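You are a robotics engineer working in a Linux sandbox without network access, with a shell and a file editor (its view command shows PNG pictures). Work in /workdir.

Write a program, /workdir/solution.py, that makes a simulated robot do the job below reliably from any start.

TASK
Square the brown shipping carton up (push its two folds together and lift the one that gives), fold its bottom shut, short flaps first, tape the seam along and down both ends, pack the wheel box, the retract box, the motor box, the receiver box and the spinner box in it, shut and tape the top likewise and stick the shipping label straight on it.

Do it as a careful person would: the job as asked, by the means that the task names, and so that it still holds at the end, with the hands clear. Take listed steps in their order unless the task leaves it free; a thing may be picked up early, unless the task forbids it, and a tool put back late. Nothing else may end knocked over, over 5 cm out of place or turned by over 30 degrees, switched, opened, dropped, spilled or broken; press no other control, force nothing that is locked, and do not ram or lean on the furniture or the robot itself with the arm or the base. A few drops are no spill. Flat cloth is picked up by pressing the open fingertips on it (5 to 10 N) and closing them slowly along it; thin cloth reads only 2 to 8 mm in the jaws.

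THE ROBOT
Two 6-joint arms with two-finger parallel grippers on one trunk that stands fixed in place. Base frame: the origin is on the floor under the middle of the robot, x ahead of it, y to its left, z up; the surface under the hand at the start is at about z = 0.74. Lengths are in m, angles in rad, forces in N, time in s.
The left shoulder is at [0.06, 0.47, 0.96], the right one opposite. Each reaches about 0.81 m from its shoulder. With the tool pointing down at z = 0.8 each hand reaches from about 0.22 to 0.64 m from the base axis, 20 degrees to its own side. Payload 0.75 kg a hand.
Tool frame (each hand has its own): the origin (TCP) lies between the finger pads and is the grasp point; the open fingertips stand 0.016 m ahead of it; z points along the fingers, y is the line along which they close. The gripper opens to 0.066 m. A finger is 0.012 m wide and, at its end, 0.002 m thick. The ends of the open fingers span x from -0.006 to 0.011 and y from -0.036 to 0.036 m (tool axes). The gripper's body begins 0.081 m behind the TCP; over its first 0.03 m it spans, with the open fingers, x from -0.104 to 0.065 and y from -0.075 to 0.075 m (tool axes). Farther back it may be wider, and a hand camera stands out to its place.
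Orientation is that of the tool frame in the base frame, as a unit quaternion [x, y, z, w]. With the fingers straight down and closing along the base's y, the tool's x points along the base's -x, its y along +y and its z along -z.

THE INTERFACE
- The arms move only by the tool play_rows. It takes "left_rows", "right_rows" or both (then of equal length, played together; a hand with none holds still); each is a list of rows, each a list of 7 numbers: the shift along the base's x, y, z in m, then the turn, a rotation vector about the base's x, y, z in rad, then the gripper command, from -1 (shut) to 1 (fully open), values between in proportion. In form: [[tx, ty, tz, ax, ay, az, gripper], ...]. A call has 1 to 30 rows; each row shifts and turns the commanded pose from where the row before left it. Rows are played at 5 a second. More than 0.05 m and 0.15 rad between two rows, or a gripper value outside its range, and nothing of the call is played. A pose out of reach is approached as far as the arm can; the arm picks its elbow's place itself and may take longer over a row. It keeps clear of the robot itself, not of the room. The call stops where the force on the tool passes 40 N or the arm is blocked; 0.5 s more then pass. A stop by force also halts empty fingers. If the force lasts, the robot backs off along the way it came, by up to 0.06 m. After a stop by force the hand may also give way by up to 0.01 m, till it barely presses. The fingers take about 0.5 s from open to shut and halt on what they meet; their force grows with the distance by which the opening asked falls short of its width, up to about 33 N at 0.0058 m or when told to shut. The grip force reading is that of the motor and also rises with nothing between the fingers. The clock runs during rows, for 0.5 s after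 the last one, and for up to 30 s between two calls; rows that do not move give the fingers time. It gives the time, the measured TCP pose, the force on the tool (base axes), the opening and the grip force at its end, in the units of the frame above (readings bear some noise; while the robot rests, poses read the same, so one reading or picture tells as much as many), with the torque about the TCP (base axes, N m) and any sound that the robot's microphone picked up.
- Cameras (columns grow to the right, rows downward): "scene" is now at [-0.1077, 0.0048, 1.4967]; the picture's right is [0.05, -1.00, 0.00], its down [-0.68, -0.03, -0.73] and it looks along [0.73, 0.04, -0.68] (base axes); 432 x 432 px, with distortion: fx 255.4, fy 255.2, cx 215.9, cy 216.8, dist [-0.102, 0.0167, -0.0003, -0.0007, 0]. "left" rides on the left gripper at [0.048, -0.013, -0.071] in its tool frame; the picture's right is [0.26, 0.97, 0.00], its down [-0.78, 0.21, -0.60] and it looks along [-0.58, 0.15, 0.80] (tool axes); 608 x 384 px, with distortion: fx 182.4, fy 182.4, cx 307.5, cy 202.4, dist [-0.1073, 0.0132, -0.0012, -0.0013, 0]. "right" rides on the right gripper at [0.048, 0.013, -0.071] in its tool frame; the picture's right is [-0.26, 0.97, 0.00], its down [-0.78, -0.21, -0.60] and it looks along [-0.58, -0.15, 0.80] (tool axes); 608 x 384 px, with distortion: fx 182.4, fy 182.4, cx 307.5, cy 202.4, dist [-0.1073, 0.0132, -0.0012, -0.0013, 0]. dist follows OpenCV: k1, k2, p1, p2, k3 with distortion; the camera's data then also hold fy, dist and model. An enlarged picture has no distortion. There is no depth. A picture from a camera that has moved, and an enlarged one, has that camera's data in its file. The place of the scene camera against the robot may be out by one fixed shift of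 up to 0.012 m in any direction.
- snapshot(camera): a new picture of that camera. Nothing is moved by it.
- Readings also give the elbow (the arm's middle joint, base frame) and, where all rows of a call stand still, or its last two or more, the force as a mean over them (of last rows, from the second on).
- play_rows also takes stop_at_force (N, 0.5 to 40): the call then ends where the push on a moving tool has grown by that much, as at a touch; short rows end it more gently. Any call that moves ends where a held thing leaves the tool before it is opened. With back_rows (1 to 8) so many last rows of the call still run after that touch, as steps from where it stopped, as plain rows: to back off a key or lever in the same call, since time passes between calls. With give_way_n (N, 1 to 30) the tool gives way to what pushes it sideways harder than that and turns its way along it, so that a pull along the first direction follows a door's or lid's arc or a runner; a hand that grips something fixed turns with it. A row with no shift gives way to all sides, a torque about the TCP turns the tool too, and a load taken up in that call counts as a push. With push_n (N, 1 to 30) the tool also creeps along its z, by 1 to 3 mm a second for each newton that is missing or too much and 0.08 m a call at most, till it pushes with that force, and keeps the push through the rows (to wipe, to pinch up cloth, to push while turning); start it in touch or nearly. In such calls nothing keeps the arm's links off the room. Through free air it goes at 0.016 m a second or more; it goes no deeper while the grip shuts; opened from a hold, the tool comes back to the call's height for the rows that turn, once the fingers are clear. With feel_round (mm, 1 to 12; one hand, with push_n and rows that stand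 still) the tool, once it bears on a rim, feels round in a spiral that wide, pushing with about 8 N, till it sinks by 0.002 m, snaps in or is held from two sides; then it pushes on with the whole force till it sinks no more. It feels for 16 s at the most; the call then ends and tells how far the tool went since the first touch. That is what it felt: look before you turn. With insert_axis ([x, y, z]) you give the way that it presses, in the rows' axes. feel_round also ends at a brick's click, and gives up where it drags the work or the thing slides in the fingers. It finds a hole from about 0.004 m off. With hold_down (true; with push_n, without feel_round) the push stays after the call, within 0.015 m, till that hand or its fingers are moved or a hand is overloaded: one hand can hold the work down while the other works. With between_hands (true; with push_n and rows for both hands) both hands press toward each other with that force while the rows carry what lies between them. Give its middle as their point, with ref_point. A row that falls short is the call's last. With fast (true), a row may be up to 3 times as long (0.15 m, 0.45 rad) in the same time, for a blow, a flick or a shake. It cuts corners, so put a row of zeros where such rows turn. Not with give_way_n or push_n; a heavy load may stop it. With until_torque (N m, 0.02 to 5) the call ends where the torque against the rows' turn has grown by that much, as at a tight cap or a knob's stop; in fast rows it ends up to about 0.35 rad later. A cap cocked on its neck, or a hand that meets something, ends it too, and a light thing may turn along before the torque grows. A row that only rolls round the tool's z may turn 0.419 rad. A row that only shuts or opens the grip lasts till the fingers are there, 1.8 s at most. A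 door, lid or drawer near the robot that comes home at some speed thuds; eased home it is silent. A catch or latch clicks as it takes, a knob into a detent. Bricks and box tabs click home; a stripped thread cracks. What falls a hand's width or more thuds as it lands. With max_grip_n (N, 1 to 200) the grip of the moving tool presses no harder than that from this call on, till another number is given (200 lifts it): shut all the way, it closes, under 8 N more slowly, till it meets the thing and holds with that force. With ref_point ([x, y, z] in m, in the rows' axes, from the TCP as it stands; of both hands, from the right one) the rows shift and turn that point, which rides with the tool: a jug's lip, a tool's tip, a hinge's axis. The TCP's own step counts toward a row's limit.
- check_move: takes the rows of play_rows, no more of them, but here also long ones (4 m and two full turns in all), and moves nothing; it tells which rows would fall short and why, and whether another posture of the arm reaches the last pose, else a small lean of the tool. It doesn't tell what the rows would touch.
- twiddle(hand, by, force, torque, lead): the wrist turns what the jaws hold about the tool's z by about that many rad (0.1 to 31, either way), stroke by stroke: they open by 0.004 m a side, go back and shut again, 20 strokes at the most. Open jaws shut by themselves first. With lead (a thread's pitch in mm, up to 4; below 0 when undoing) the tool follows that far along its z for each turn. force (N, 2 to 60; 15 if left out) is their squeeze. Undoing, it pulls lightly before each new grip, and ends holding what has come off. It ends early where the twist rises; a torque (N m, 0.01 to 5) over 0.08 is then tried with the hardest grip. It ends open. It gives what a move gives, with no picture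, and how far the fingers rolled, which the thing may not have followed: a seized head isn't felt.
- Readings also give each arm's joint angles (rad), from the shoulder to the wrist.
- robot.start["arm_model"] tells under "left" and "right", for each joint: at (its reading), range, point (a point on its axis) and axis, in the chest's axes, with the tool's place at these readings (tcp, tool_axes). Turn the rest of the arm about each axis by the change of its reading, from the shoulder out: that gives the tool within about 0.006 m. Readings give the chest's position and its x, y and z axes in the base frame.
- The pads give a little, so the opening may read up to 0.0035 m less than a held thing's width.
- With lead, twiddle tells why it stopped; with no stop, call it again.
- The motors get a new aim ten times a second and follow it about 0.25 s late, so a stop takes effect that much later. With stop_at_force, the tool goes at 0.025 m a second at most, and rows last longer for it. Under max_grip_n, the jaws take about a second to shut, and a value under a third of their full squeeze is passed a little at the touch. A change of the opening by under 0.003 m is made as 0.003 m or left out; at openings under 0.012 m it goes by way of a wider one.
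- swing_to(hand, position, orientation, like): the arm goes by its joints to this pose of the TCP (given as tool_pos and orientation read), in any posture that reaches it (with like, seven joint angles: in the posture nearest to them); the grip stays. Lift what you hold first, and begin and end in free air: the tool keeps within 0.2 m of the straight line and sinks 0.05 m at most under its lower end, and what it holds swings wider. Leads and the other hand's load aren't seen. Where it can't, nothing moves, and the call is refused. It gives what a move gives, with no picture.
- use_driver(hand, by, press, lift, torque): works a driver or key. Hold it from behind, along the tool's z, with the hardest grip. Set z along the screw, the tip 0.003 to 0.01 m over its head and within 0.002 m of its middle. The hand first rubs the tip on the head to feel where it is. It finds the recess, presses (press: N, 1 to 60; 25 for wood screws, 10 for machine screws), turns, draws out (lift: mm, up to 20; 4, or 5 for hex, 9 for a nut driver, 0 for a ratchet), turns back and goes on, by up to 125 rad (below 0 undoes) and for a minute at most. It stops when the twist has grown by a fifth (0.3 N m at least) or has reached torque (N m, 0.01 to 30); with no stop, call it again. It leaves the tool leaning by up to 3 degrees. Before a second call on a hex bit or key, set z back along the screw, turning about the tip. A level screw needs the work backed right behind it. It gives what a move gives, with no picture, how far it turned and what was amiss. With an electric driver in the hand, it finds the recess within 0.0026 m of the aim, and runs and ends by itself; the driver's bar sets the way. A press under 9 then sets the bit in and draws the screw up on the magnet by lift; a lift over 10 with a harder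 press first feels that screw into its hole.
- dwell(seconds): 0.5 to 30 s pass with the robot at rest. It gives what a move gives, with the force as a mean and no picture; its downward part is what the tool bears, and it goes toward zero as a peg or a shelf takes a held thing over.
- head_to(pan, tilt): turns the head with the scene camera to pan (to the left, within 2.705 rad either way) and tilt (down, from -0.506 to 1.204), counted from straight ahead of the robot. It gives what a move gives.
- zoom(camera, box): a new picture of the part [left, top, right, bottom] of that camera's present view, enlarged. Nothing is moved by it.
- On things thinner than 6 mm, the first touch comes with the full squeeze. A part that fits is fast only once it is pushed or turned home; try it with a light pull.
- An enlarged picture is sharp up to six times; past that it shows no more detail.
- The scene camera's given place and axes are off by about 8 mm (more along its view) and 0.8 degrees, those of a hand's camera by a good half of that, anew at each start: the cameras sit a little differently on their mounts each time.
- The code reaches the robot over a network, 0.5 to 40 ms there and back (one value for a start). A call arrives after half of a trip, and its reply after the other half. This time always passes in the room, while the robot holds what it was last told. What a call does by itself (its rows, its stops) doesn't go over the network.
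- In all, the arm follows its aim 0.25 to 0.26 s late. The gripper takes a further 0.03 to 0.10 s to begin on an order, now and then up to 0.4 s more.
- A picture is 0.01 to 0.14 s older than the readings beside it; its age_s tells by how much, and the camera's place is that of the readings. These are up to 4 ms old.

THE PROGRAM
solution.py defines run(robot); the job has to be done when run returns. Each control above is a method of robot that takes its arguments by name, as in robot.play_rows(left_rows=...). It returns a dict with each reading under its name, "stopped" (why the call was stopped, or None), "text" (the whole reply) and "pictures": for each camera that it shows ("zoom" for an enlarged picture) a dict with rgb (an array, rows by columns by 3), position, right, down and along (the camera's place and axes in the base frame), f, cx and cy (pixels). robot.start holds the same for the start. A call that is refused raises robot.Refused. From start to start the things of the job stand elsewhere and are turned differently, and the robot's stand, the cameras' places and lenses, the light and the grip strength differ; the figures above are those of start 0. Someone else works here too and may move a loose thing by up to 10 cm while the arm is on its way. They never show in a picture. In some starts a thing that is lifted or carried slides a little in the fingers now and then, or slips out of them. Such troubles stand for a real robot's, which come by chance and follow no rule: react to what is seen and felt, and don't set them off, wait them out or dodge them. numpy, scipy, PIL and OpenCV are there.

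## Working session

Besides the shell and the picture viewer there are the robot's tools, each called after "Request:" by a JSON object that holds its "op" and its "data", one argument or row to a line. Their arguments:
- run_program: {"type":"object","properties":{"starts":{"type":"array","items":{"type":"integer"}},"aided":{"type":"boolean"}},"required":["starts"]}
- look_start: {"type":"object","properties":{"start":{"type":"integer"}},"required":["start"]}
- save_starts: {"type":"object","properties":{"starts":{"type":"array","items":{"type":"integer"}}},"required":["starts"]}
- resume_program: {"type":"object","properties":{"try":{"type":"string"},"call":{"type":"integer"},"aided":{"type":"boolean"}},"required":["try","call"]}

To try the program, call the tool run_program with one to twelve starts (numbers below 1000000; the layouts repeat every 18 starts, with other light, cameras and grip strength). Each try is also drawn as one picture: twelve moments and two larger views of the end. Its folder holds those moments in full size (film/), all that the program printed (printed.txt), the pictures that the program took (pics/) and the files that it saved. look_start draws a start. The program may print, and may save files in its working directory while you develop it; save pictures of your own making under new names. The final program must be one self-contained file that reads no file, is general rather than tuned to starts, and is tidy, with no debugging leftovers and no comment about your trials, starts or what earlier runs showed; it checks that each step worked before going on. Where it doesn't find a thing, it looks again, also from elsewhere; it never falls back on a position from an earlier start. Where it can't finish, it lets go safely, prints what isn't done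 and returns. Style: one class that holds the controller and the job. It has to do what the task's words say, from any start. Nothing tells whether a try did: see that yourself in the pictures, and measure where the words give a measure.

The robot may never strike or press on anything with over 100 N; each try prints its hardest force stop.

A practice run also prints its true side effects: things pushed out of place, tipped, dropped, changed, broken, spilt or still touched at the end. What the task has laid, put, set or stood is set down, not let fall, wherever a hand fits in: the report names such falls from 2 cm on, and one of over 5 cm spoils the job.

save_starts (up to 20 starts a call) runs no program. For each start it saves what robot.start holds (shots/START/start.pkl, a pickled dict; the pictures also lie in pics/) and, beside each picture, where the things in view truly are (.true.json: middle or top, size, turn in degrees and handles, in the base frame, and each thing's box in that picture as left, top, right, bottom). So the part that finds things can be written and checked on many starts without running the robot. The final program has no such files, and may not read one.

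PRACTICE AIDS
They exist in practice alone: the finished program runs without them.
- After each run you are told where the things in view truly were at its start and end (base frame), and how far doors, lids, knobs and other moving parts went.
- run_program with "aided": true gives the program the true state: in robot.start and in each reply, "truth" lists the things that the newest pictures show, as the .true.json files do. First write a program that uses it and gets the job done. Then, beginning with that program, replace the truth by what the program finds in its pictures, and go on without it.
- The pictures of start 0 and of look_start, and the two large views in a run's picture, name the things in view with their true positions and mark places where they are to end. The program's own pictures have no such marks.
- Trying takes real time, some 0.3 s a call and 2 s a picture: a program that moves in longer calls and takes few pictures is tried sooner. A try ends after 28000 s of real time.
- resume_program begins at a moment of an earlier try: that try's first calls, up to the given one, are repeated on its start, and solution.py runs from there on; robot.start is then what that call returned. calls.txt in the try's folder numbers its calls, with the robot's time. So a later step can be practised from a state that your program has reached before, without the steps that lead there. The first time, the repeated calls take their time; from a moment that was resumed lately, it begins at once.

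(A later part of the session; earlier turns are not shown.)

Request:
{"op": "run_program", "data": {
  "starts": [72,73,74,75,76,77,78,79,80,81,82,83],
  "aided": true
}}

```text
start 72: the program ran to its end; ended at 1315 s after 1088 calls; force stops 1, the hardest at 40 N; side effects: none; picture: runs/117_start72/film.png
truly, at the start (base frame, m): wheel box middle [0.574, -0.255, 0.755], turned 174.0 degrees; brown shipping carton inside top [0.382, 0.096, 0.828], turned -59.0 degrees; retract box middle [0.674, -0.387, 0.756], turned 120.0 degrees; motor box middle [0.35, -0.248, 0.76], turned -6.0 degrees; receiver box middle [0.406, -0.356, 0.752], turned 38.0 degrees; spinner box middle [0.512, -0.379, 0.761], turned -54.0 degrees; shipping label middle [0.515, 0.472, 0.815], turned -88.0 degrees; brown shipping carton left bottom flap middle [0.325, 0.102, 0.749], turned to 0.0 degrees (shut 90.0, open 0.0); brown shipping carton front bottom flap middle [0.339, 0.07, 0.742], turned to 0.0 degrees (shut 90.0, open 0.0); brown shipping carton left wall middle [0.402, 0.149, 0.749], turned to 2.0 degrees (shut 90.0, open 0.0); brown shipping carton left top flap middle [0.479, 0.195, 0.749], turned to 0.0 degrees (shut 90.0, open 0.0); brown shipping carton front top flap middle [0.501, 0.167, 0.742], turned to 0.0 degrees (shut 90.0, open 0.0); brown shipping carton back bottom flap middle [0.427, -0.076, 0.752], turned to 0.0 degrees (shut 90.0, open 0.0); brown shipping carton back wall middle [0.507, -0.027, 0.752], turned to 178.0 degrees (shut 90.0, open 0.0); red tape gun middle [0.454, 0.33, 0.769], turned 0.0 degrees; brown shipping carton right bottom flap middle [0.448, -0.104, 0.745], turned to -0.0 degrees (shut 90.0, open 0.0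)
truly, at the end (base frame, m): brown shipping carton middle [0.419, -0.022, 0.792], turned -140.0 degrees; shipping label middle [0.333, 0.075, 0.845], turned -50.0 degrees; red tape gun middle [0.452, 0.344, 0.769], turned 6.0 degrees; label feeder middle [0.541, 0.473, 0.777], turned -88.0 degrees; brown shipping carton back top flap middle [0.34, 0.081, 0.843], turned to 90.3 degrees (shut 90.0, open 0.0); brown shipping carton left top flap middle [0.425, 0.098, 0.839], turned to 90.0 degrees (shut 90.0, open 0.0); brown shipping carton back wall middle [0.312, 0.115, 0.792], turned to 88.2 degrees (shut 90.0, open 0.0); brown shipping carton left wall middle [0.459, 0.124, 0.792], turned to 91.8 degrees (shut 90.0, open 0.0); brown shipping carton left bottom flap middle [0.425, 0.098, 0.745], turned to 89.7 degrees (shut 90.0, open 0.0); brown shipping carton front top flap middle [0.392, 0.011, 0.843], turned to 90.0 degrees (shut 90.0, open 0.0); brown shipping carton right top flap middle [0.306, -0.005, 0.838], turned to 91.5 degrees (shut 90.0, open 0.0)
truly, parts that move: brown shipping carton left bottom flap turns from 90 (shut) to 0 (open) degrees: 0 at the start, -1.2 to 171.1 on the way, 89.7 at the end; brown shipping carton front bottom flap turns from 90 (shut) to 0 (open) degrees: 0 at the start, -3.4 to 90.3 on the way, 90 at the end; brown shipping carton left wall turns from 90 (shut) to 0 (open) degrees: 2 at the start, 2 to 98.8 on the way, 91.8 at the end; brown shipping carton left top flap turns from 90 (shut) to 0 (open) degrees: 0 at the start, -1.3 to 94 on the way, 90 at the end; brown shipping carton front top flap turns from 90 (shut) to 0 (open) degrees: 0 at the start, -37.9 to 90.3 on the way, 90 at the end; brown shipping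 carton back bottom flap turns from 90 (shut) to 0 (open) degrees: 0 at the start, -20.3 to 90.3 on the way, 90 at the end; brown shipping carton back wall turns from 90 (shut) to 0 (open) degrees: 178 at the start, 81.2 to 178 on the way, 88.2 at the end; brown shipping carton right bottom flap turns from 90 (shut) to 0 (open) degrees: -0 at the start, -0 to 170.5 on the way, 89.7 at the end

start 73: the program ran to its end; ended at 888 s after 733 calls; force stops 0; side effects: none; picture: runs/117_start73/film.png
truly, at the start (base frame, m): wheel box middle [0.37, -0.4, 0.755], turned -113.0 degrees; brown shipping carton inside top [0.287, 0.048, 0.828], turned -81.0 degrees; retract box middle [0.528, -0.247, 0.756], turned 24.0 degrees; motor box middle [0.321, -0.295, 0.76], turned 160.0 degrees; receiver box middle [0.419, -0.266, 0.752], turned 126.0 degrees; spinner box middle [0.481, -0.389, 0.761], turned -28.0 degrees; shipping label middle [0.458, 0.476, 0.815], turned -93.0 degrees; brown shipping carton left bottom flap middle [0.237, 0.076, 0.749], turned to 0.0 degrees (shut 90.0, open 0.0); brown shipping carton left wall middle [0.325, 0.09, 0.749], turned to 2.0 degrees (shut 90.0, open 0.0); brown shipping carton front bottom flap middle [0.238, 0.041, 0.742], turned to 0.0 degrees (shut 90.0, open 0.0); brown shipping carton left top flap middle [0.414, 0.103, 0.749], turned to 0.0 degrees (shut 90.0, open 0.0); brown shipping carton front top flap middle [0.424, 0.069, 0.742], turned to 0.0 degrees (shut 90.0, open 0.0); brown shipping carton back wall middle [0.357, -0.113, 0.752], turned to 178.0 degrees (shut 90.0, open 0.0); brown shipping carton back bottom flap middle [0.264, -0.127, 0.752], turned to 0.0 degrees (shut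 90.0, open 0.0); brown shipping carton back top flap middle [0.449, -0.099, 0.752], turned to 0.0 degrees (shut 90.0, open 0.0); red tape gun middle [0.467, 0.309, 0.769], turned 3.0 degrees
truly, at the end (base frame, m): brown shipping carton middle [0.424, -0.008, 0.792], turned -140.0 degrees; shipping label middle [0.339, 0.09, 0.845], turned -50.0 degrees; label feeder middle [0.484, 0.475, 0.777], turned -93.0 degrees; red tape gun middle [0.468, 0.314, 0.769], turned 4.0 degrees; brown shipping carton back top flap middle [0.344, 0.095, 0.843], turned to 90.1 degrees (shut 90.0, open 0.0); brown shipping carton left top flap middle [0.429, 0.112, 0.839], turned to 89.9 degrees (shut 90.0, open 0.0); brown shipping carton back wall middle [0.316, 0.128, 0.792], turned to 88.1 degrees (shut 90.0, open 0.0); brown shipping carton left wall middle [0.463, 0.139, 0.792], turned to 91.9 degrees (shut 90.0, open 0.0); brown shipping carton front top flap middle [0.396, 0.025, 0.843], turned to 90.2 degrees (shut 90.0, open 0.0); brown shipping carton right top flap middle [0.311, 0.008, 0.838], turned to 91.9 degrees (shut 90.0, open 0.0)
truly, parts that move: brown shipping carton left bottom flap turns from 90 (shut) to 0 (open) degrees: 0 at the start, 0 to 172 on the way, 89.7 at the end; brown shipping carton left wall turns from 90 (shut) to 0 (open) degrees: 2 at the start, 2 to 100.7 on the way, 91.9 at the end; brown shipping carton front bottom flap turns from 90 (shut) to 0 (open) degrees: 0 at the start, -3.4 to 90.4 on the way, 90 at the end; brown shipping carton left top flap turns from 90 (shut) to 0 (open) degrees: 0 at the start, -1.4 to 93.6 on the way, 89.9 at the end; brown shipping carton front top flap turns from 90 (shut) to 0 (open) degrees: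 0 at the start, -41.9 to 90.3 on the way, 90.2 at the end; brown shipping carton back wall turns from 90 (shut) to 0 (open) degrees: 178 at the start, 79.3 to 178 on the way, 88.1 at the end; brown shipping carton back bottom flap turns from 90 (shut) to 0 (open) degrees: 0 at the start, -19.2 to 90.4 on the way, 90 at the end; brown shipping carton back top flap turns from 90 (shut) to 0 (open) degrees: 0 at the start, -37.2 to 90.3 on the way, 90.1 at the end

start 74: the program ran to its end; ended at 160 s after 141 calls; force stops 4, the hardest at 53 N; side effects: spares carton left bottom is still touched; picture: runs/117_start74/film.png
truly, at the start (base frame, m): wheel box middle [0.671, -0.089, 0.755], turned -4.0 degrees; brown shipping carton inside top [0.445, 0.059, 0.828], turned -97.0 degrees; retract box middle [0.334, -0.293, 0.756], turned 108.0 degrees; motor box middle [0.41, -0.412, 0.76], turned -150.0 degrees; receiver box middle [0.575, -0.354, 0.752], turned -37.0 degrees; spinner box middle [0.447, -0.291, 0.761], turned -167.0 degrees; shipping label middle [0.592, 0.473, 0.815], turned -93.0 degrees; brown shipping carton left bottom flap middle [0.404, 0.099, 0.749], turned to 0.0 degrees (shut 90.0, open 0.0); brown shipping carton front bottom flap middle [0.396, 0.065, 0.742], turned to 0.0 degrees (shut 90.0, open 0.0); brown shipping carton left wall middle [0.493, 0.089, 0.749], turned to 2.0 degrees (shut 90.0, open 0.0); brown shipping carton back bottom flap middle [0.376, -0.104, 0.752], turned to 0.0 degrees (shut 90.0, open 0.0); brown shipping carton back wall middle [0.469, -0.115, 0.752], turned to 178.0 degrees (shut 90.0, open 0.0); brown shipping carton back top flap middle [0.562, -0.126, 0.752], turned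 to 0.0 degrees (shut 90.0, open 0.0); brown shipping carton left top flap middle [0.582, 0.078, 0.749], turned to 0.0 degrees (shut 90.0, open 0.0); brown shipping carton front top flap middle [0.582, 0.043, 0.742], turned to 0.0 degrees (shut 90.0, open 0.0); red tape gun middle [0.482, 0.319, 0.769], turned 2.0 degrees
truly, at the end (base frame, m): brown shipping carton middle [0.289, -0.098, 0.756], turned -50.0 degrees; wheel box middle [0.671, -0.089, 0.755], turned -4.0 degrees; brown shipping carton inside top [0.253, -0.119, 0.844], turned -50.0 degrees; motor box middle [0.41, -0.412, 0.76], turned -150.0 degrees; receiver box middle [0.575, -0.354, 0.752], turned -37.0 degrees; shipping label middle [0.592, 0.473, 0.815], turned -93.0 degrees; brown shipping carton back bottom flap middle [0.326, -0.285, 0.795], turned to -1.1 degrees (shut 90.0, open 0.0); brown shipping carton back wall middle [0.398, -0.225, 0.79], turned to 174.5 degrees (shut 90.0, open 0.0); red tape gun middle [0.482, 0.319, 0.769], turned 2.0 degrees; brown shipping carton back top flap middle [0.47, -0.165, 0.786], turned to 0.0 degrees (shut 90.0, open 0.0); brown shipping carton front bottom flap middle [0.218, -0.158, 0.759], turned to -0.7 degrees (shut 90.0, open 0.0); brown shipping carton left bottom flap middle [0.197, -0.128, 0.768], turned to 0.9 degrees (shut 90.0, open 0.0); label feeder middle [0.618, 0.471, 0.777], turned -93.0 degrees; brown shipping carton left wall middle [0.266, -0.07, 0.765], turned to 5.5 degrees (shut 90.0, open 0.0)
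truly, parts that move: brown shipping carton left bottom flap turns from 90 (shut) to 0 (open) degrees: 0 at the start, 0 to 1.4 on the way, 0.9 at the end; brown shipping carton front bottom flap turns from 90 (shut) to 0 (open) degrees: 0 at the start, -0.8 to 0.1 on the way, -0.7 at the end; brown shipping carton left wall turns from 90 (shut) to 0 (open) degrees: 2 at the start, 2 to 92 on the way, 5.5 at the end; brown shipping carton back bottom flap turns from 90 (shut) to 0 (open) degrees: 0 at the start, -1.3 to 0.1 on the way, -1.1 at the end; brown shipping carton back wall turns from 90 (shut) to 0 (open) degrees: 178 at the start, 88 to 178 on the way, 174.5 at the end; brown shipping carton back top flap turns from 90 (shut) to 0 (open) degrees: 0 at the start, 0 to 0 on the way, 0 at the end; brown shipping carton left top flap turns from 90 (shut) to 0 (open) degrees: 0 at the start, -1.2 to 0.1 on the way, -1 at the end; brown shipping carton front top flap turns from 90 (shut) to 0 (open) degrees: 0 at the start, 0 to 1.3 on the way, 1.1 at the end

start 75: the program ran to its end; ended at 889 s after 770 calls; force stops 0; side effects: none; picture: runs/117_start75/film.png
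truly, at the start (base frame, m): wheel box middle [0.436, -0.371, 0.755], turned 79.0 degrees; brown shipping carton inside top [0.442, 0.102, 0.828], turned -103.0 degrees; retract box middle [0.56, -0.344, 0.756], turned -180.0 degrees; motor box middle [0.45, -0.261, 0.76], turned 44.0 degrees; receiver box middle [0.652, -0.152, 0.752], turned -111.0 degrees; spinner box middle [0.663, -0.257, 0.761], turned -126.0 degrees; shipping label middle [0.563, 0.472, 0.815], turned -92.0 degrees; brown shipping carton left bottom flap middle [0.406, 0.147, 0.749], turned to 0.0 degrees (shut 90.0, open 0.0); brown shipping carton front bottom flap middle [0.394, 0.113, 0.742], turned to 0.0 degrees (shut 90.0, open 0.0); brown shipping carton left wall middle [0.493, 0.126, 0.749], turned to 2.0 degrees (shut 90.0, open 0.0); brown shipping carton back bottom flap middle [0.356, -0.052, 0.752], turned to 0.0 degrees (shut 90.0, open 0.0); brown shipping carton left top flap middle [0.581, 0.106, 0.749], turned to 0.0 degrees (shut 90.0, open 0.0); brown shipping carton back wall middle [0.447, -0.073, 0.752], turned to 178.0 degrees (shut 90.0, open 0.0); red tape gun middle [0.53, 0.314, 0.769], turned 2.0 degrees; brown shipping carton back top flap middle [0.539, -0.094, 0.752], turned to 0.0 degrees (shut 90.0, open 0.0); label feeder middle [0.589, 0.471, 0.777], turned -92.0 degrees
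truly, at the end (base frame, m): brown shipping carton middle [0.405, -0.014, 0.792], turned -141.0 degrees; shipping label middle [0.324, 0.088, 0.845], turned -51.0 degrees; brown shipping carton back top flap middle [0.328, 0.091, 0.843], turned to 89.5 degrees (shut 90.0, open 0.0); brown shipping carton left top flap middle [0.413, 0.106, 0.839], turned to 89.7 degrees (shut 90.0, open 0.0); brown shipping carton back wall middle [0.301, 0.125, 0.792], turned to 88.1 degrees (shut 90.0, open 0.0); red tape gun middle [0.529, 0.32, 0.769], turned 8.0 degrees; brown shipping carton left wall middle [0.448, 0.132, 0.792], turned to 91.9 degrees (shut 90.0, open 0.0); label feeder middle [0.589, 0.471, 0.777], turned -92.0 degrees; brown shipping carton front top flap middle [0.378, 0.02, 0.843], turned to 89.9 degrees (shut 90.0, open 0.0); brown shipping carton left bottom flap middle [0.413, 0.106, 0.745], turned to 89.7 degrees (shut 90.0, open 0.0); brown shipping carton right top flap middle [0.292, 0.005, 0.838], turned to 91.7 degrees (shut 90.0, open 0.0)
truly, parts that move: brown shipping carton left bottom flap turns from 90 (shut) to 0 (open) degrees: 0 at the start, -0.7 to 172 on the way, 89.7 at the end; brown shipping carton front bottom flap turns from 90 (shut) to 0 (open) degrees: 0 at the start, -3.4 to 90.3 on the way, 90 at the end; brown shipping carton left wall turns from 90 (shut) to 0 (open) degrees: 2 at the start, 2 to 102.4 on the way, 91.9 at the end; brown shipping carton back bottom flap turns from 90 (shut) to 0 (open) degrees: 0 at the start, -11.1 to 90.3 on the way, 90 at the end; brown shipping carton left top flap turns from 90 (shut) to 0 (open) degrees: 0 at the start, -1.5 to 93.5 on the way, 89.7 at the end; brown shipping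 carton back wall turns from 90 (shut) to 0 (open) degrees: 178 at the start, 77.6 to 178 on the way, 88.1 at the end; brown shipping carton back top flap turns from 90 (shut) to 0 (open) degrees: 0 at the start, -41.3 to 90.3 on the way, 89.5 at the end; brown shipping carton right bottom flap turns from 90 (shut) to 0 (open) degrees: -0 at the start, -0 to 172 on the way, 89.7 at the end

start 76: the program ran to its end; ended at 1167 s after 1032 calls; force stops 1, the hardest at 42 N; side effects: none; picture: runs/117_start76/film.png
truly, at the start (base frame, m): wheel box middle [0.366, -0.387, 0.755], turned -169.0 degrees; brown shipping carton inside top [0.422, 0.08, 0.828], turned -91.0 degrees; retract box middle [0.563, -0.346, 0.756], turned 84.0 degrees; motor box middle [0.365, -0.271, 0.76], turned -16.0 degrees; receiver box middle [0.669, -0.248, 0.752], turned 104.0 degrees; spinner box middle [0.658, -0.131, 0.761], turned -149.0 degrees; shipping label middle [0.48, 0.471, 0.815], turned -86.0 degrees; brown shipping carton left bottom flap middle [0.378, 0.117, 0.749], turned to 0.0 degrees (shut 90.0, open 0.0); brown shipping carton front bottom flap middle [0.373, 0.082, 0.742], turned to 0.0 degrees (shut 90.0, open 0.0); brown shipping carton left wall middle [0.468, 0.114, 0.749], turned to 2.0 degrees (shut 90.0, open 0.0); brown shipping carton back bottom flap middle [0.369, -0.088, 0.752], turned to 0.0 degrees (shut 90.0, open 0.0); brown shipping carton back wall middle [0.462, -0.091, 0.752], turned to 178.0 degrees (shut 90.0, open 0.0); brown shipping carton left top flap middle [0.558, 0.112, 0.749], turned to 0.0 degrees (shut 90.0, open 0.0); brown shipping carton front top flap middle [0.561, 0.077, 0.742], turned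 to 0.0 degrees (shut 90.0, open 0.0); brown shipping carton back top flap middle [0.556, -0.093, 0.752], turned to 0.0 degrees (shut 90.0, open 0.0); red tape gun middle [0.446, 0.317, 0.769], turned 5.0 degrees
truly, at the end (base frame, m): brown shipping carton middle [0.414, -0.006, 0.792], turned -139.0 degrees; shipping label middle [0.331, 0.092, 0.845], turned -49.0 degrees; red tape gun middle [0.449, 0.317, 0.769], turned 6.0 degrees; label feeder middle [0.506, 0.473, 0.777], turned -86.0 degrees; brown shipping carton back top flap middle [0.333, 0.096, 0.843], turned to 90.0 degrees (shut 90.0, open 0.0); brown shipping carton left top flap middle [0.418, 0.114, 0.839], turned to 89.9 degrees (shut 90.0, open 0.0); brown shipping carton back wall middle [0.305, 0.129, 0.792], turned to 88.3 degrees (shut 90.0, open 0.0); brown shipping carton left wall middle [0.452, 0.142, 0.792], turned to 91.7 degrees (shut 90.0, open 0.0); brown shipping carton front top flap middle [0.386, 0.027, 0.843], turned to 90.2 degrees (shut 90.0, open 0.0); brown shipping carton left bottom flap middle [0.418, 0.114, 0.745], turned to 89.7 degrees (shut 90.0, open 0.0); brown shipping carton right top flap middle [0.301, 0.009, 0.839], turned to 90.8 degrees (shut 90.0, open 0.0)
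truly, parts that move: brown shipping carton left bottom flap turns from 90 (shut) to 0 (open) degrees: 0 at the start, -0.1 to 170.4 on the way, 89.7 at the end; brown shipping carton front bottom flap turns from 90 (shut) to 0 (open) degrees: 0 at the start, -3.4 to 90.3 on the way, 90 at the end; brown shipping carton left wall turns from 90 (shut) to 0 (open) degrees: 2 at the start, 2 to 101.8 on the way, 91.7 at the end; brown shipping carton back bottom flap turns from 90 (shut) to 0 (open) degrees: 0 at the start, -14.5 to 90.3 on the way, 90 at the end; brown shipping carton back wall turns from 90 (shut) to 0 (open) degrees: 178 at the start, 78.2 to 178 on the way, 88.3 at the end; brown shipping carton left top flap turns from 90 (shut) to 0 (open) degrees: 0 at the start, -1.8 to 93.8 on the way, 89.9 at the end; brown shipping carton front top flap turns from 90 (shut) to 0 (open) degrees: 0 at the start, -37.5 to 90.4 on the way, 90.2 at the end; brown shipping carton back top flap turns from 90 (shut) to 0 (open) degrees: 0 at the start, -35.4 to 90.3 on the way, 90 at the end

start 77: the program ran to its end; ended at 875 s after 742 calls; force stops 0; side effects: none; picture: runs/117_start77/film.png
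truly, at the start (base frame, m): wheel box middle [0.549, -0.226, 0.755], turned 5.0 degrees; brown shipping carton inside top [0.39, 0.105, 0.828], turned -90.0 degrees; retract box middle [0.455, -0.412, 0.756], turned -5.0 degrees; motor box middle [0.296, -0.28, 0.76], turned 18.0 degrees; receiver box middle [0.636, -0.187, 0.752], turned 76.0 degrees; spinner box middle [0.356, -0.363, 0.761], turned -173.0 degrees; shipping label middle [0.52, 0.465, 0.815], turned -90.0 degrees; brown shipping carton left bottom flap middle [0.345, 0.14, 0.749], turned to 0.0 degrees (shut 90.0, open 0.0); brown shipping carton front bottom flap middle [0.341, 0.105, 0.742], turned to 0.0 degrees (shut 90.0, open 0.0); brown shipping carton left wall middle [0.435, 0.14, 0.749], turned to 2.0 degrees (shut 90.0, open 0.0); brown shipping carton back bottom flap middle [0.341, -0.065, 0.752], turned to 0.0 degrees (shut 90.0, open 0.0); brown shipping carton left top flap middle [0.525, 0.14, 0.749], turned to 0.0 degrees (shut 90.0, open 0.0); brown shipping carton back wall middle [0.435, -0.065, 0.752], turned to 178.0 degrees (shut 90.0, open 0.0); brown shipping carton front top flap middle [0.529, 0.105, 0.742], turned to 0.0 degrees (shut 90.0, open 0.0); red tape gun middle [0.454, 0.33, 0.769], turned 0.0 degrees; brown shipping carton back top flap middle [0.529, -0.065, 0.752], turned to 0.0 degrees (shut 90.0, open 0.0)
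truly, at the end (base frame, m): brown shipping carton middle [0.425, -0.009, 0.792], turned -139.0 degrees; shipping label middle [0.337, 0.087, 0.845], turned -49.0 degrees; red tape gun middle [0.452, 0.336, 0.769], turned 4.0 degrees; brown shipping carton back top flap middle [0.344, 0.093, 0.843], turned to 89.9 degrees (shut 90.0, open 0.0); brown shipping carton left top flap middle [0.429, 0.111, 0.839], turned to 89.7 degrees (shut 90.0, open 0.0); label feeder middle [0.546, 0.465, 0.777], turned -90.0 degrees; brown shipping carton back wall middle [0.316, 0.126, 0.792], turned to 88.1 degrees (shut 90.0, open 0.0); brown shipping carton left wall middle [0.462, 0.138, 0.792], turned to 91.9 degrees (shut 90.0, open 0.0); brown shipping carton front top flap middle [0.397, 0.023, 0.843], turned to 89.8 degrees (shut 90.0, open 0.0); brown shipping carton left bottom flap middle [0.429, 0.111, 0.745], turned to 89.7 degrees (shut 90.0, open 0.0); brown shipping carton right top flap middle [0.312, 0.005, 0.838], turned to 91.7 degrees (shut 90.0, open 0.0)
truly, parts that move: brown shipping carton left bottom flap turns from 90 (shut) to 0 (open) degrees: 0 at the start, -1.1 to 172 on the way, 89.7 at the end; brown shipping carton front bottom flap turns from 90 (shut) to 0 (open) degrees: 0 at the start, -3.4 to 90.3 on the way, 90 at the end; brown shipping carton left wall turns from 90 (shut) to 0 (open) degrees: 2 at the start, 2 to 109.9 on the way, 91.9 at the end; brown shipping carton back bottom flap turns from 90 (shut) to 0 (open) degrees: 0 at the start, -24.3 to 90.3 on the way, 90 at the end; brown shipping carton left top flap turns from 90 (shut) to 0 (open) degrees: 0 at the start, -1.3 to 94.1 on the way, 89.7 at the end; brown shipping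 carton back wall turns from 90 (shut) to 0 (open) degrees: 178 at the start, 70.1 to 178 on the way, 88.1 at the end; brown shipping carton front top flap turns from 90 (shut) to 0 (open) degrees: 0 at the start, -40.1 to 90.3 on the way, 89.8 at the end; brown shipping carton back top flap turns from 90 (shut) to 0 (open) degrees: 0 at the start, -38.4 to 90.3 on the way, 89.9 at the end

start 78: the program ran to its end; ended at 1099 s after 901 calls; force stops 0; side effects: none; picture: runs/117_start78/film.png
truly, at the start (base frame, m): wheel box middle [0.589, -0.242, 0.755], turned -129.0 degrees; brown shipping carton inside top [0.369, 0.106, 0.828], turned -84.0 degrees; retract box middle [0.623, -0.387, 0.756], turned 65.0 degrees; motor box middle [0.459, -0.238, 0.76], turned -91.0 degrees; receiver box middle [0.512, -0.357, 0.752], turned 18.0 degrees; spinner box middle [0.34, -0.327, 0.761], turned 68.0 degrees; shipping label middle [0.43, 0.476, 0.815], turned -94.0 degrees; brown shipping carton left wall middle [0.41, 0.146, 0.749], turned to 2.0 degrees (shut 90.0, open 0.0); brown shipping carton left bottom flap middle [0.32, 0.137, 0.749], turned to 0.0 degrees (shut 90.0, open 0.0); brown shipping carton front bottom flap middle [0.32, 0.101, 0.742], turned to 0.0 degrees (shut 90.0, open 0.0); brown shipping carton left top flap middle [0.499, 0.155, 0.749], turned to 0.0 degrees (shut 90.0, open 0.0); red tape gun middle [0.433, 0.332, 0.769], turned 0.0 degrees; brown shipping carton front top flap middle [0.507, 0.121, 0.742], turned to 0.0 degrees (shut 90.0, open 0.0); brown shipping carton back bottom flap middle [0.338, -0.068, 0.752], turned to 0.0 degrees (shut 90.0, open 0.0); brown shipping carton back wall middle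 [0.431, -0.058, 0.752], turned to 178.0 degrees (shut 90.0, open 0.0); brown shipping carton back top flap middle [0.524, -0.048, 0.752], turned to 0.0 degrees (shut 90.0, open 0.0)
truly, at the end (base frame, m): brown shipping carton middle [0.418, -0.019, 0.792], turned -139.0 degrees; shipping label middle [0.334, 0.079, 0.846], turned -49.0 degrees; red tape gun middle [0.444, 0.335, 0.769], turned 4.0 degrees; label feeder middle [0.456, 0.475, 0.777], turned -94.0 degrees; brown shipping carton back top flap middle [0.336, 0.082, 0.844], turned to 89.1 degrees (shut 90.0, open 0.0); brown shipping carton left top flap middle [0.421, 0.101, 0.839], turned to 89.9 degrees (shut 90.0, open 0.0); brown shipping carton back wall middle [0.308, 0.115, 0.792], turned to 88.3 degrees (shut 90.0, open 0.0); brown shipping carton left wall middle [0.454, 0.128, 0.792], turned to 91.7 degrees (shut 90.0, open 0.0); brown shipping carton front top flap middle [0.39, 0.013, 0.843], turned to 90.2 degrees (shut 90.0, open 0.0); brown shipping carton left bottom flap middle [0.421, 0.101, 0.745], turned to 89.7 degrees (shut 90.0, open 0.0); brown shipping carton right top flap middle [0.305, -0.005, 0.838], turned to 91.5 degrees (shut 90.0, open 0.0); brown shipping carton right wall middle [0.271, -0.033, 0.792], turned to 91.7 degrees (shut 90.0, open 0.0)
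truly, parts that move: brown shipping carton left wall turns from 90 (shut) to 0 (open) degrees: 2 at the start, 2 to 102.9 on the way, 91.7 at the end; brown shipping carton left bottom flap turns from 90 (shut) to 0 (open) degrees: 0 at the start, -0.7 to 171.3 on the way, 89.7 at the end; brown shipping carton front bottom flap turns from 90 (shut) to 0 (open) degrees: 0 at the start, -3.4 to 90.3 on the way, 90 at the end; brown shipping carton left top flap turns from 90 (shut) to 0 (open) degrees: 0 at the start, -0.9 to 93.6 on the way, 89.9 at the end; brown shipping carton front top flap turns from 90 (shut) to 0 (open) degrees: 0 at the start, -37.6 to 90.3 on the way, 90.2 at the end; brown shipping carton back bottom flap turns from 90 (shut) to 0 (open) degrees: 0 at the start, -14.9 to 90.3 on the way, 90 at the end; brown shipping carton back wall turns from 90 (shut) to 0 (open) degrees: 178 at the start, 77.1 to 178 on the way, 88.3 at the end; brown shipping carton back top flap turns from 90 (shut) to 0 (open) degrees: 0 at the start, -40.6 to 90.3 on the way, 89.1 at the end

start 79: the program ran to its end; ended at 136 s after 139 calls; force stops 0; side effects: spares carton front bottom is still touched; picture: runs/117_start79/film.png
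truly, at the start (base frame, m): wheel box middle [0.61, -0.226, 0.755], turned 37.0 degrees; brown shipping carton inside top [0.412, 0.118, 0.828], turned -99.0 degrees; retract box middle [0.491, -0.27, 0.756], turned -21.0 degrees; motor box middle [0.35, -0.372, 0.76], turned -75.0 degrees; receiver box middle [0.386, -0.247, 0.752], turned -58.0 degrees; spinner box middle [0.459, -0.361, 0.761], turned -88.0 degrees; shipping label middle [0.536, 0.469, 0.815], turned -88.0 degrees; brown shipping carton back bottom flap middle [0.337, -0.043, 0.752], turned to 0.0 degrees (shut 90.0, open 0.0); brown shipping carton back wall middle [0.43, -0.057, 0.752], turned to 178.0 degrees (shut 90.0, open 0.0); brown shipping carton back top flap middle [0.523, -0.071, 0.752], turned to 0.0 degrees (shut 90.0, open 0.0); brown shipping carton left bottom flap middle [0.372, 0.159, 0.749], turned to 0.0 degrees (shut 90.0, open 0.0); brown shipping carton front bottom flap middle [0.363, 0.125, 0.742], turned to 0.0 degrees (shut 90.0, open 0.0); brown shipping carton left wall middle [0.461, 0.146, 0.749], turned to 2.0 degrees (shut 90.0, open 0.0); red tape gun middle [0.425, 0.32, 0.769], turned 0.0 degrees; brown shipping carton front top flap middle [0.548, 0.097, 0.742], turned to 0.0 degrees (shut 90.0, open 0.0); brown shipping carton left top flap middle [0.55, 0.132, 0.749], turned to 0.0 degrees (shut 90.0, open 0.0)
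truly, at the end (base frame, m): wheel box middle [0.61, -0.226, 0.755], turned 37.0 degrees; brown shipping carton inside top [0.272, 0.113, 0.888], turned -90.0 degrees; retract box middle [0.493, -0.271, 0.756], turned -21.0 degrees; motor box middle [0.35, -0.372, 0.76], turned -75.0 degrees; receiver box middle [0.386, -0.247, 0.752], turned -58.0 degrees; spinner box middle [0.459, -0.361, 0.761], turned -88.0 degrees; shipping label middle [0.536, 0.469, 0.815], turned -88.0 degrees; red tape gun middle [0.425, 0.32, 0.769], turned 0.0 degrees; brown shipping carton left bottom flap middle [0.202, 0.149, 0.836], turned to -0.6 degrees (shut 90.0, open 0.0); brown shipping carton left wall middle [0.285, 0.149, 0.801], turned to 5.1 degrees (shut 90.0, open 0.0); brown shipping carton left top flap middle [0.368, 0.148, 0.768], turned to -1.2 degrees (shut 90.0, open 0.0); brown shipping carton front bottom flap middle [0.194, 0.114, 0.827], turned to 1.1 degrees (shut 90.0, open 0.0); label feeder middle [0.562, 0.47, 0.777], turned -88.0 degrees; brown shipping carton right bottom flap middle [0.199, -0.091, 0.832], turned to 1.2 degrees (shut 90.0, open 0.0); brown shipping carton right wall middle [0.282, -0.092, 0.798], turned to 5.1 degrees (shut 90.0, open 0.0); brown shipping carton back bottom flap middle [0.202, -0.056, 0.848], turned to -7.2 degrees (shut 90.0, open 0.0)
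truly, parts that move: brown shipping carton back bottom flap turns from 90 (shut) to 0 (open) degrees: 0 at the start, -20.2 to 0 on the way, -7.2 at the end; brown shipping carton back wall turns from 90 (shut) to 0 (open) degrees: 178 at the start, 84.5 to 178 on the way, 174.9 at the end; brown shipping carton back top flap turns from 90 (shut) to 0 (open) degrees: 0 at the start, -2.9 to 0 on the way, -1.1 at the end; brown shipping carton left bottom flap turns from 90 (shut) to 0 (open) degrees: 0 at the start, -0.6 to 0 on the way, -0.6 at the end; brown shipping carton front bottom flap turns from 90 (shut) to 0 (open) degrees: 0 at the start, 0 to 1.1 on the way, 1.1 at the end; brown shipping carton left wall turns from 90 (shut) to 0 (open) degrees: 2 at the start, 2 to 95.5 on the way, 5.1 at the end; brown shipping carton front top flap turns from 90 (shut) to 0 (open) degrees: 0 at the start, 0 to 2.2 on the way, 1.7 at the end; brown shipping carton left top flap turns from 90 (shut) to 0 (open) degrees: 0 at the start, -1.2 to 0 on the way, -1.2 at the end

start 80: the program ran to its end; ended at 1193 s after 1006 calls; force stops 0; side effects: none; picture: runs/117_start80/film.png
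truly, at the start (base frame, m): wheel box middle [0.393, -0.329, 0.755], turned 15.0 degrees; brown shipping carton inside top [0.389, 0.078, 0.828], turned -99.0 degrees; retract box middle [0.613, -0.299, 0.756], turned 174.0 degrees; motor box middle [0.297, -0.268, 0.76], turned -97.0 degrees; receiver box middle [0.302, -0.389, 0.752], turned 87.0 degrees; spinner box middle [0.411, -0.425, 0.761], turned 113.0 degrees; shipping label middle [0.503, 0.481, 0.815], turned -91.0 degrees; brown shipping carton left bottom flap middle [0.35, 0.12, 0.749], turned to 0.0 degrees (shut 90.0, open 0.0); brown shipping carton front bottom flap middle [0.341, 0.086, 0.742], turned to 0.0 degrees (shut 90.0, open 0.0); brown shipping carton left wall middle [0.439, 0.106, 0.749], turned to 2.0 degrees (shut 90.0, open 0.0); brown shipping carton back bottom flap middle [0.315, -0.082, 0.752], turned to 0.0 degrees (shut 90.0, open 0.0); brown shipping carton left top flap middle [0.528, 0.093, 0.749], turned to 0.0 degrees (shut 90.0, open 0.0); brown shipping carton back wall middle [0.408, -0.096, 0.752], turned to 178.0 degrees (shut 90.0, open 0.0); brown shipping carton front top flap middle [0.526, 0.058, 0.742], turned to 0.0 degrees (shut 90.0, open 0.0); brown shipping carton back top flap middle [0.501, -0.11, 0.752], turned to 0.0 degrees (shut 90.0, open 0.0); red tape gun middle [0.424, 0.325, 0.769], turned 0.0 degrees
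truly, at the end (base frame, m): brown shipping carton middle [0.424, -0.005, 0.792], turned -138.0 degrees; shipping label middle [0.332, 0.091, 0.846], turned -48.0 degrees; red tape gun middle [0.426, 0.333, 0.769], turned 8.0 degrees; brown shipping carton back top flap middle [0.341, 0.095, 0.844], turned to 88.7 degrees (shut 90.0, open 0.0); brown shipping carton left top flap middle [0.426, 0.115, 0.839], turned to 89.9 degrees (shut 90.0, open 0.0); label feeder middle [0.529, 0.481, 0.777], turned -91.0 degrees; brown shipping carton back wall middle [0.313, 0.128, 0.792], turned to 88.3 degrees (shut 90.0, open 0.0); brown shipping carton left wall middle [0.459, 0.143, 0.792], turned to 91.7 degrees (shut 90.0, open 0.0); brown shipping carton front top flap middle [0.396, 0.027, 0.843], turned to 90.2 degrees (shut 90.0, open 0.0); brown shipping carton left bottom flap middle [0.426, 0.115, 0.745], turned to 89.7 degrees (shut 90.0, open 0.0); brown shipping carton right top flap middle [0.311, 0.008, 0.838], turned to 91.8 degrees (shut 90.0, open 0.0)
truly, parts that move: brown shipping carton left bottom flap turns from 90 (shut) to 0 (open) degrees: 0 at the start, -1.3 to 168.4 on the way, 89.7 at the end; brown shipping carton front bottom flap turns from 90 (shut) to 0 (open) degrees: 0 at the start, -3.2 to 90.3 on the way, 90 at the end; brown shipping carton left wall turns from 90 (shut) to 0 (open) degrees: 2 at the start, 2 to 98.8 on the way, 91.7 at the end; brown shipping carton back bottom flap turns from 90 (shut) to 0 (open) degrees: 0 at the start, -14.3 to 90.3 on the way, 90 at the end; brown shipping carton left top flap turns from 90 (shut) to 0 (open) degrees: 0 at the start, -1.4 to 93.7 on the way, 89.9 at the end; brown shipping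 carton back wall turns from 90 (shut) to 0 (open) degrees: 178 at the start, 81.2 to 178 on the way, 88.3 at the end; brown shipping carton front top flap turns from 90 (shut) to 0 (open) degrees: 0 at the start, -38 to 90.3 on the way, 90.2 at the end; brown shipping carton back top flap turns from 90 (shut) to 0 (open) degrees: 0 at the start, -43.2 to 90.3 on the way, 88.7 at the end

start 81: the program ran to its end; ended at 943 s after 826 calls; force stops 0; side effects: none; picture: runs/117_start81/film.png
truly, at the start (base frame, m): wheel box middle [0.627, -0.282, 0.755], turned -55.0 degrees; brown shipping carton inside top [0.411, 0.108, 0.828], turned -86.0 degrees; retract box middle [0.666, -0.116, 0.756], turned -48.0 degrees; motor box middle [0.301, -0.37, 0.76], turned -104.0 degrees; receiver box middle [0.489, -0.289, 0.752], turned 13.0 degrees; spinner box middle [0.393, -0.283, 0.761], turned -124.0 degrees; shipping label middle [0.439, 0.478, 0.815], turned -97.0 degrees; brown shipping carton left bottom flap middle [0.363, 0.14, 0.749], turned to 0.0 degrees (shut 90.0, open 0.0); brown shipping carton front bottom flap middle [0.362, 0.105, 0.742], turned to 0.0 degrees (shut 90.0, open 0.0); brown shipping carton left wall middle [0.453, 0.147, 0.749], turned to 2.0 degrees (shut 90.0, open 0.0); brown shipping carton back bottom flap middle [0.374, -0.065, 0.752], turned to 0.0 degrees (shut 90.0, open 0.0); brown shipping carton left top flap middle [0.543, 0.153, 0.749], turned to 0.0 degrees (shut 90.0, open 0.0); brown shipping carton front top flap middle [0.549, 0.119, 0.742], turned to 0.0 degrees (shut 90.0, open 0.0); brown shipping carton back wall middle [0.468, -0.058, 0.752], turned to 178.0 degrees (shut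 90.0, open 0.0); red tape gun middle [0.478, 0.315, 0.769], turned 0.0 degrees; brown shipping carton right wall middle [0.471, -0.093, 0.745], turned to 2.0 degrees (shut 90.0, open 0.0)
truly, at the end (base frame, m): brown shipping carton middle [0.411, -0.017, 0.792], turned -141.0 degrees; shipping label middle [0.328, 0.083, 0.846], turned -50.0 degrees; label feeder middle [0.465, 0.475, 0.777], turned -97.0 degrees; red tape gun middle [0.481, 0.312, 0.769], turned 6.0 degrees; brown shipping carton back top flap middle [0.334, 0.088, 0.844], turned to 88.1 degrees (shut 90.0, open 0.0); brown shipping carton left top flap middle [0.419, 0.103, 0.839], turned to 89.7 degrees (shut 90.0, open 0.0); brown shipping carton back wall middle [0.306, 0.121, 0.792], turned to 88.1 degrees (shut 90.0, open 0.0); brown shipping carton left wall middle [0.453, 0.129, 0.792], turned to 91.9 degrees (shut 90.0, open 0.0); brown shipping carton front top flap middle [0.384, 0.016, 0.844], turned to 88.1 degrees (shut 90.0, open 0.0); brown shipping carton left bottom flap middle [0.419, 0.103, 0.745], turned to 89.7 degrees (shut 90.0, open 0.0); brown shipping carton right top flap middle [0.299, 0.001, 0.838], turned to 91.8 degrees (shut 90.0, open 0.0)
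truly, parts that move: brown shipping carton left bottom flap turns from 90 (shut) to 0 (open) degrees: 0 at the start, 0 to 171.6 on the way, 89.7 at the end; brown shipping carton front bottom flap turns from 90 (shut) to 0 (open) degrees: 0 at the start, -3.5 to 90.3 on the way, 90 at the end; brown shipping carton left wall turns from 90 (shut) to 0 (open) degrees: 2 at the start, 2 to 96.3 on the way, 91.9 at the end; brown shipping carton back bottom flap turns from 90 (shut) to 0 (open) degrees: 0 at the start, -20 to 90.3 on the way, 90 at the end; brown shipping carton left top flap turns from 90 (shut) to 0 (open) degrees: 0 at the start, -1.3 to 93.7 on the way, 89.7 at the end; brown shipping carton front top flap turns from 90 (shut) to 0 (open) degrees: 0 at the start, -43.8 to 90.3 on the way, 88.1 at the end; brown shipping carton back wall turns from 90 (shut) to 0 (open) degrees: 178 at the start, 83.7 to 178 on the way, 88.1 at the end; brown shipping carton right wall turns from 90 (shut) to 0 (open) degrees: 2 at the start, 2 to 96.2 on the way, 91.9 at the end

start 82: the program ran to its end; ended at 943 s after 834 calls; force stops 0; side effects: none; picture: runs/117_start82/film.png
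truly, at the start (base frame, m): wheel box middle [0.459, -0.241, 0.755], turned -152.0 degrees; brown shipping carton inside top [0.345, 0.084, 0.828], turned -70.0 degrees; retract box middle [0.593, -0.281, 0.756], turned 11.0 degrees; motor box middle [0.327, -0.24, 0.76], turned 173.0 degrees; receiver box middle [0.338, -0.396, 0.752], turned -19.0 degrees; spinner box middle [0.662, -0.094, 0.761], turned -34.0 degrees; shipping label middle [0.492, 0.468, 0.815], turned -87.0 degrees; brown shipping carton left wall middle [0.374, 0.133, 0.749], turned to 2.0 degrees (shut 90.0, open 0.0); brown shipping carton left bottom flap middle [0.29, 0.101, 0.749], turned to 0.0 degrees (shut 90.0, open 0.0); brown shipping carton front bottom flap middle [0.299, 0.067, 0.742], turned to 0.0 degrees (shut 90.0, open 0.0); brown shipping carton left top flap middle [0.459, 0.164, 0.749], turned to 0.0 degrees (shut 90.0, open 0.0); brown shipping carton front top flap middle [0.475, 0.132, 0.742], turned to 0.0 degrees (shut 90.0, open 0.0); brown shipping carton back wall middle [0.446, -0.059, 0.752], turned to 178.0 degrees (shut 90.0, open 0.0); brown shipping carton back bottom flap middle [0.358, -0.092, 0.752], turned to 0.0 degrees (shut 90.0, open 0.0); red tape gun middle [0.43, 0.32, 0.769], turned -1.0 degrees; brown shipping carton back top flap middle [0.534, -0.027, 0.752], turned to 0.0 degrees (shut 90.0, open 0.0)
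truly, at the end (base frame, m): brown shipping carton middle [0.421, -0.015, 0.792], turned -139.0 degrees; shipping label middle [0.331, 0.083, 0.845], turned -49.0 degrees; red tape gun middle [0.429, 0.32, 0.769], turned 1.0 degrees; label feeder middle [0.518, 0.469, 0.777], turned -87.0 degrees; brown shipping carton back top flap middle [0.34, 0.088, 0.843], turned to 90.1 degrees (shut 90.0, open 0.0); brown shipping carton left top flap middle [0.425, 0.105, 0.839], turned to 89.9 degrees (shut 90.0, open 0.0); brown shipping carton back wall middle [0.312, 0.121, 0.792], turned to 88.1 degrees (shut 90.0, open 0.0); brown shipping carton left wall middle [0.459, 0.132, 0.792], turned to 91.9 degrees (shut 90.0, open 0.0); brown shipping carton front top flap middle [0.393, 0.018, 0.843], turned to 90.2 degrees (shut 90.0, open 0.0); brown shipping carton left bottom flap middle [0.425, 0.105, 0.745], turned to 89.7 degrees (shut 90.0, open 0.0); brown shipping carton right top flap middle [0.308, 0.0, 0.838], turned to 92.0 degrees (shut 90.0, open 0.0); brown shipping carton right wall middle [0.274, -0.026, 0.792], turned to 91.9 degrees (shut 90.0, open 0.0)
truly, parts that move: brown shipping carton left wall turns from 90 (shut) to 0 (open) degrees: 2 at the start, 2 to 97.9 on the way, 91.9 at the end; brown shipping carton left bottom flap turns from 90 (shut) to 0 (open) degrees: 0 at the start, -0.3 to 170.6 on the way, 89.7 at the end; brown shipping carton front bottom flap turns from 90 (shut) to 0 (open) degrees: 0 at the start, -3.4 to 90.3 on the way, 90 at the end; brown shipping carton left top flap turns from 90 (shut) to 0 (open) degrees: 0 at the start, -1.3 to 93.7 on the way, 89.9 at the end; brown shipping carton front top flap turns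 from 90 (shut) to 0 (open) degrees: 0 at the start, -40.9 to 90.3 on the way, 90.2 at the end; brown shipping carton back wall turns from 90 (shut) to 0 (open) degrees: 178 at the start, 82.1 to 178 on the way, 88.1 at the end; brown shipping carton back bottom flap turns from 90 (shut) to 0 (open) degrees: 0 at the start, -16.3 to 90.3 on the way, 90 at the end; brown shipping carton back top flap turns from 90 (shut) to 0 (open) degrees: 0 at the start, -40.9 to 90.3 on the way, 90.1 at the end

start 83: the program ran to its end; ended at 953 s after 794 calls; force stops 0; side effects: none; picture: runs/117_start83/film.png
truly, at the start (base frame, m): wheel box middle [0.591, -0.394, 0.755], turned -79.0 degrees; brown shipping carton inside top [0.339, 0.076, 0.828], turned -71.0 degrees; retract box middle [0.521, -0.284, 0.756], turned 130.0 degrees; motor box middle [0.343, -0.268, 0.76], turned -19.0 degrees; receiver box middle [0.699, -0.137, 0.752], turned -152.0 degrees; spinner box middle [0.681, -0.251, 0.761], turned 161.0 degrees; shipping label middle [0.564, 0.481, 0.815], turned -92.0 degrees; brown shipping carton left wall middle [0.369, 0.124, 0.749], turned to 2.0 degrees (shut 90.0, open 0.0); brown shipping carton left bottom flap middle [0.285, 0.094, 0.749], turned to 0.0 degrees (shut 90.0, open 0.0); brown shipping carton front bottom flap middle [0.293, 0.06, 0.742], turned to 0.0 degrees (shut 90.0, open 0.0); brown shipping carton left top flap middle [0.454, 0.154, 0.749], turned to 0.0 degrees (shut 90.0, open 0.0); brown shipping carton front top flap middle [0.47, 0.122, 0.742], turned to 0.0 degrees (shut 90.0, open 0.0); brown shipping carton back wall middle [0.438, -0.069, 0.752], turned to 178.0 degrees (shut 90.0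, open 0.0); brown shipping carton back bottom flap middle [0.349, -0.101, 0.752], turned to 0.0 degrees (shut 90.0, open 0.0); red tape gun middle [0.521, 0.314, 0.769], turned 4.0 degrees; brown shipping carton back top flap middle [0.526, -0.038, 0.752], turned to 0.0 degrees (shut 90.0, open 0.0)
truly, at the end (base frame, m): brown shipping carton middle [0.415, -0.009, 0.792], turned -139.0 degrees; shipping label middle [0.327, 0.087, 0.845], turned -49.0 degrees; brown shipping carton back top flap middle [0.333, 0.092, 0.843], turned to 90.0 degrees (shut 90.0, open 0.0); brown shipping carton left top flap middle [0.418, 0.111, 0.839], turned to 89.8 degrees (shut 90.0, open 0.0); brown shipping carton back wall middle [0.305, 0.125, 0.792], turned to 88.2 degrees (shut 90.0, open 0.0); red tape gun middle [0.523, 0.315, 0.769], turned 5.0 degrees; brown shipping carton left wall middle [0.452, 0.138, 0.792], turned to 91.8 degrees (shut 90.0, open 0.0); label feeder middle [0.59, 0.48, 0.777], turned -92.0 degrees; brown shipping carton front top flap middle [0.386, 0.023, 0.843], turned to 90.1 degrees (shut 90.0, open 0.0); brown shipping carton left bottom flap middle [0.418, 0.111, 0.745], turned to 89.7 degrees (shut 90.0, open 0.0); brown shipping carton right top flap middle [0.301, 0.005, 0.838], turned to 91.7 degrees (shut 90.0, open 0.0)
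truly, parts that move: brown shipping carton left wall turns from 90 (shut) to 0 (open) degrees: 2 at the start, 2 to 102.4 on the way, 91.8 at the end; brown shipping carton left bottom flap turns from 90 (shut) to 0 (open) degrees: 0 at the start, 0 to 172 on the way, 89.7 at the end; brown shipping carton front bottom flap turns from 90 (shut) to 0 (open) degrees: 0 at the start, -3.4 to 90.3 on the way, 90 at the end; brown shipping carton left top flap turns from 90 (shut) to 0 (open) degrees: 0 at the start, -1.4 to 94 on the way, 89.8 at the end; brown shipping carton front top flap turns from 90 (shut) to 0 (open) degrees: 0 at the start, -41.5 to 90.3 on the way, 90.1 at the end; brown shipping carton back wall turns from 90 (shut) to 0 (open) degrees: 178 at the start, 77.6 to 178 on the way, 88.2 at the end; brown shipping carton back bottom flap turns from 90 (shut) to 0 (open) degrees: 0 at the start, -19.1 to 90.3 on the way, 90 at the end; brown shipping carton back top flap turns from 90 (shut) to 0 (open) degrees: 0 at the start, -40.9 to 90.3 on the way, 90 at the end
```

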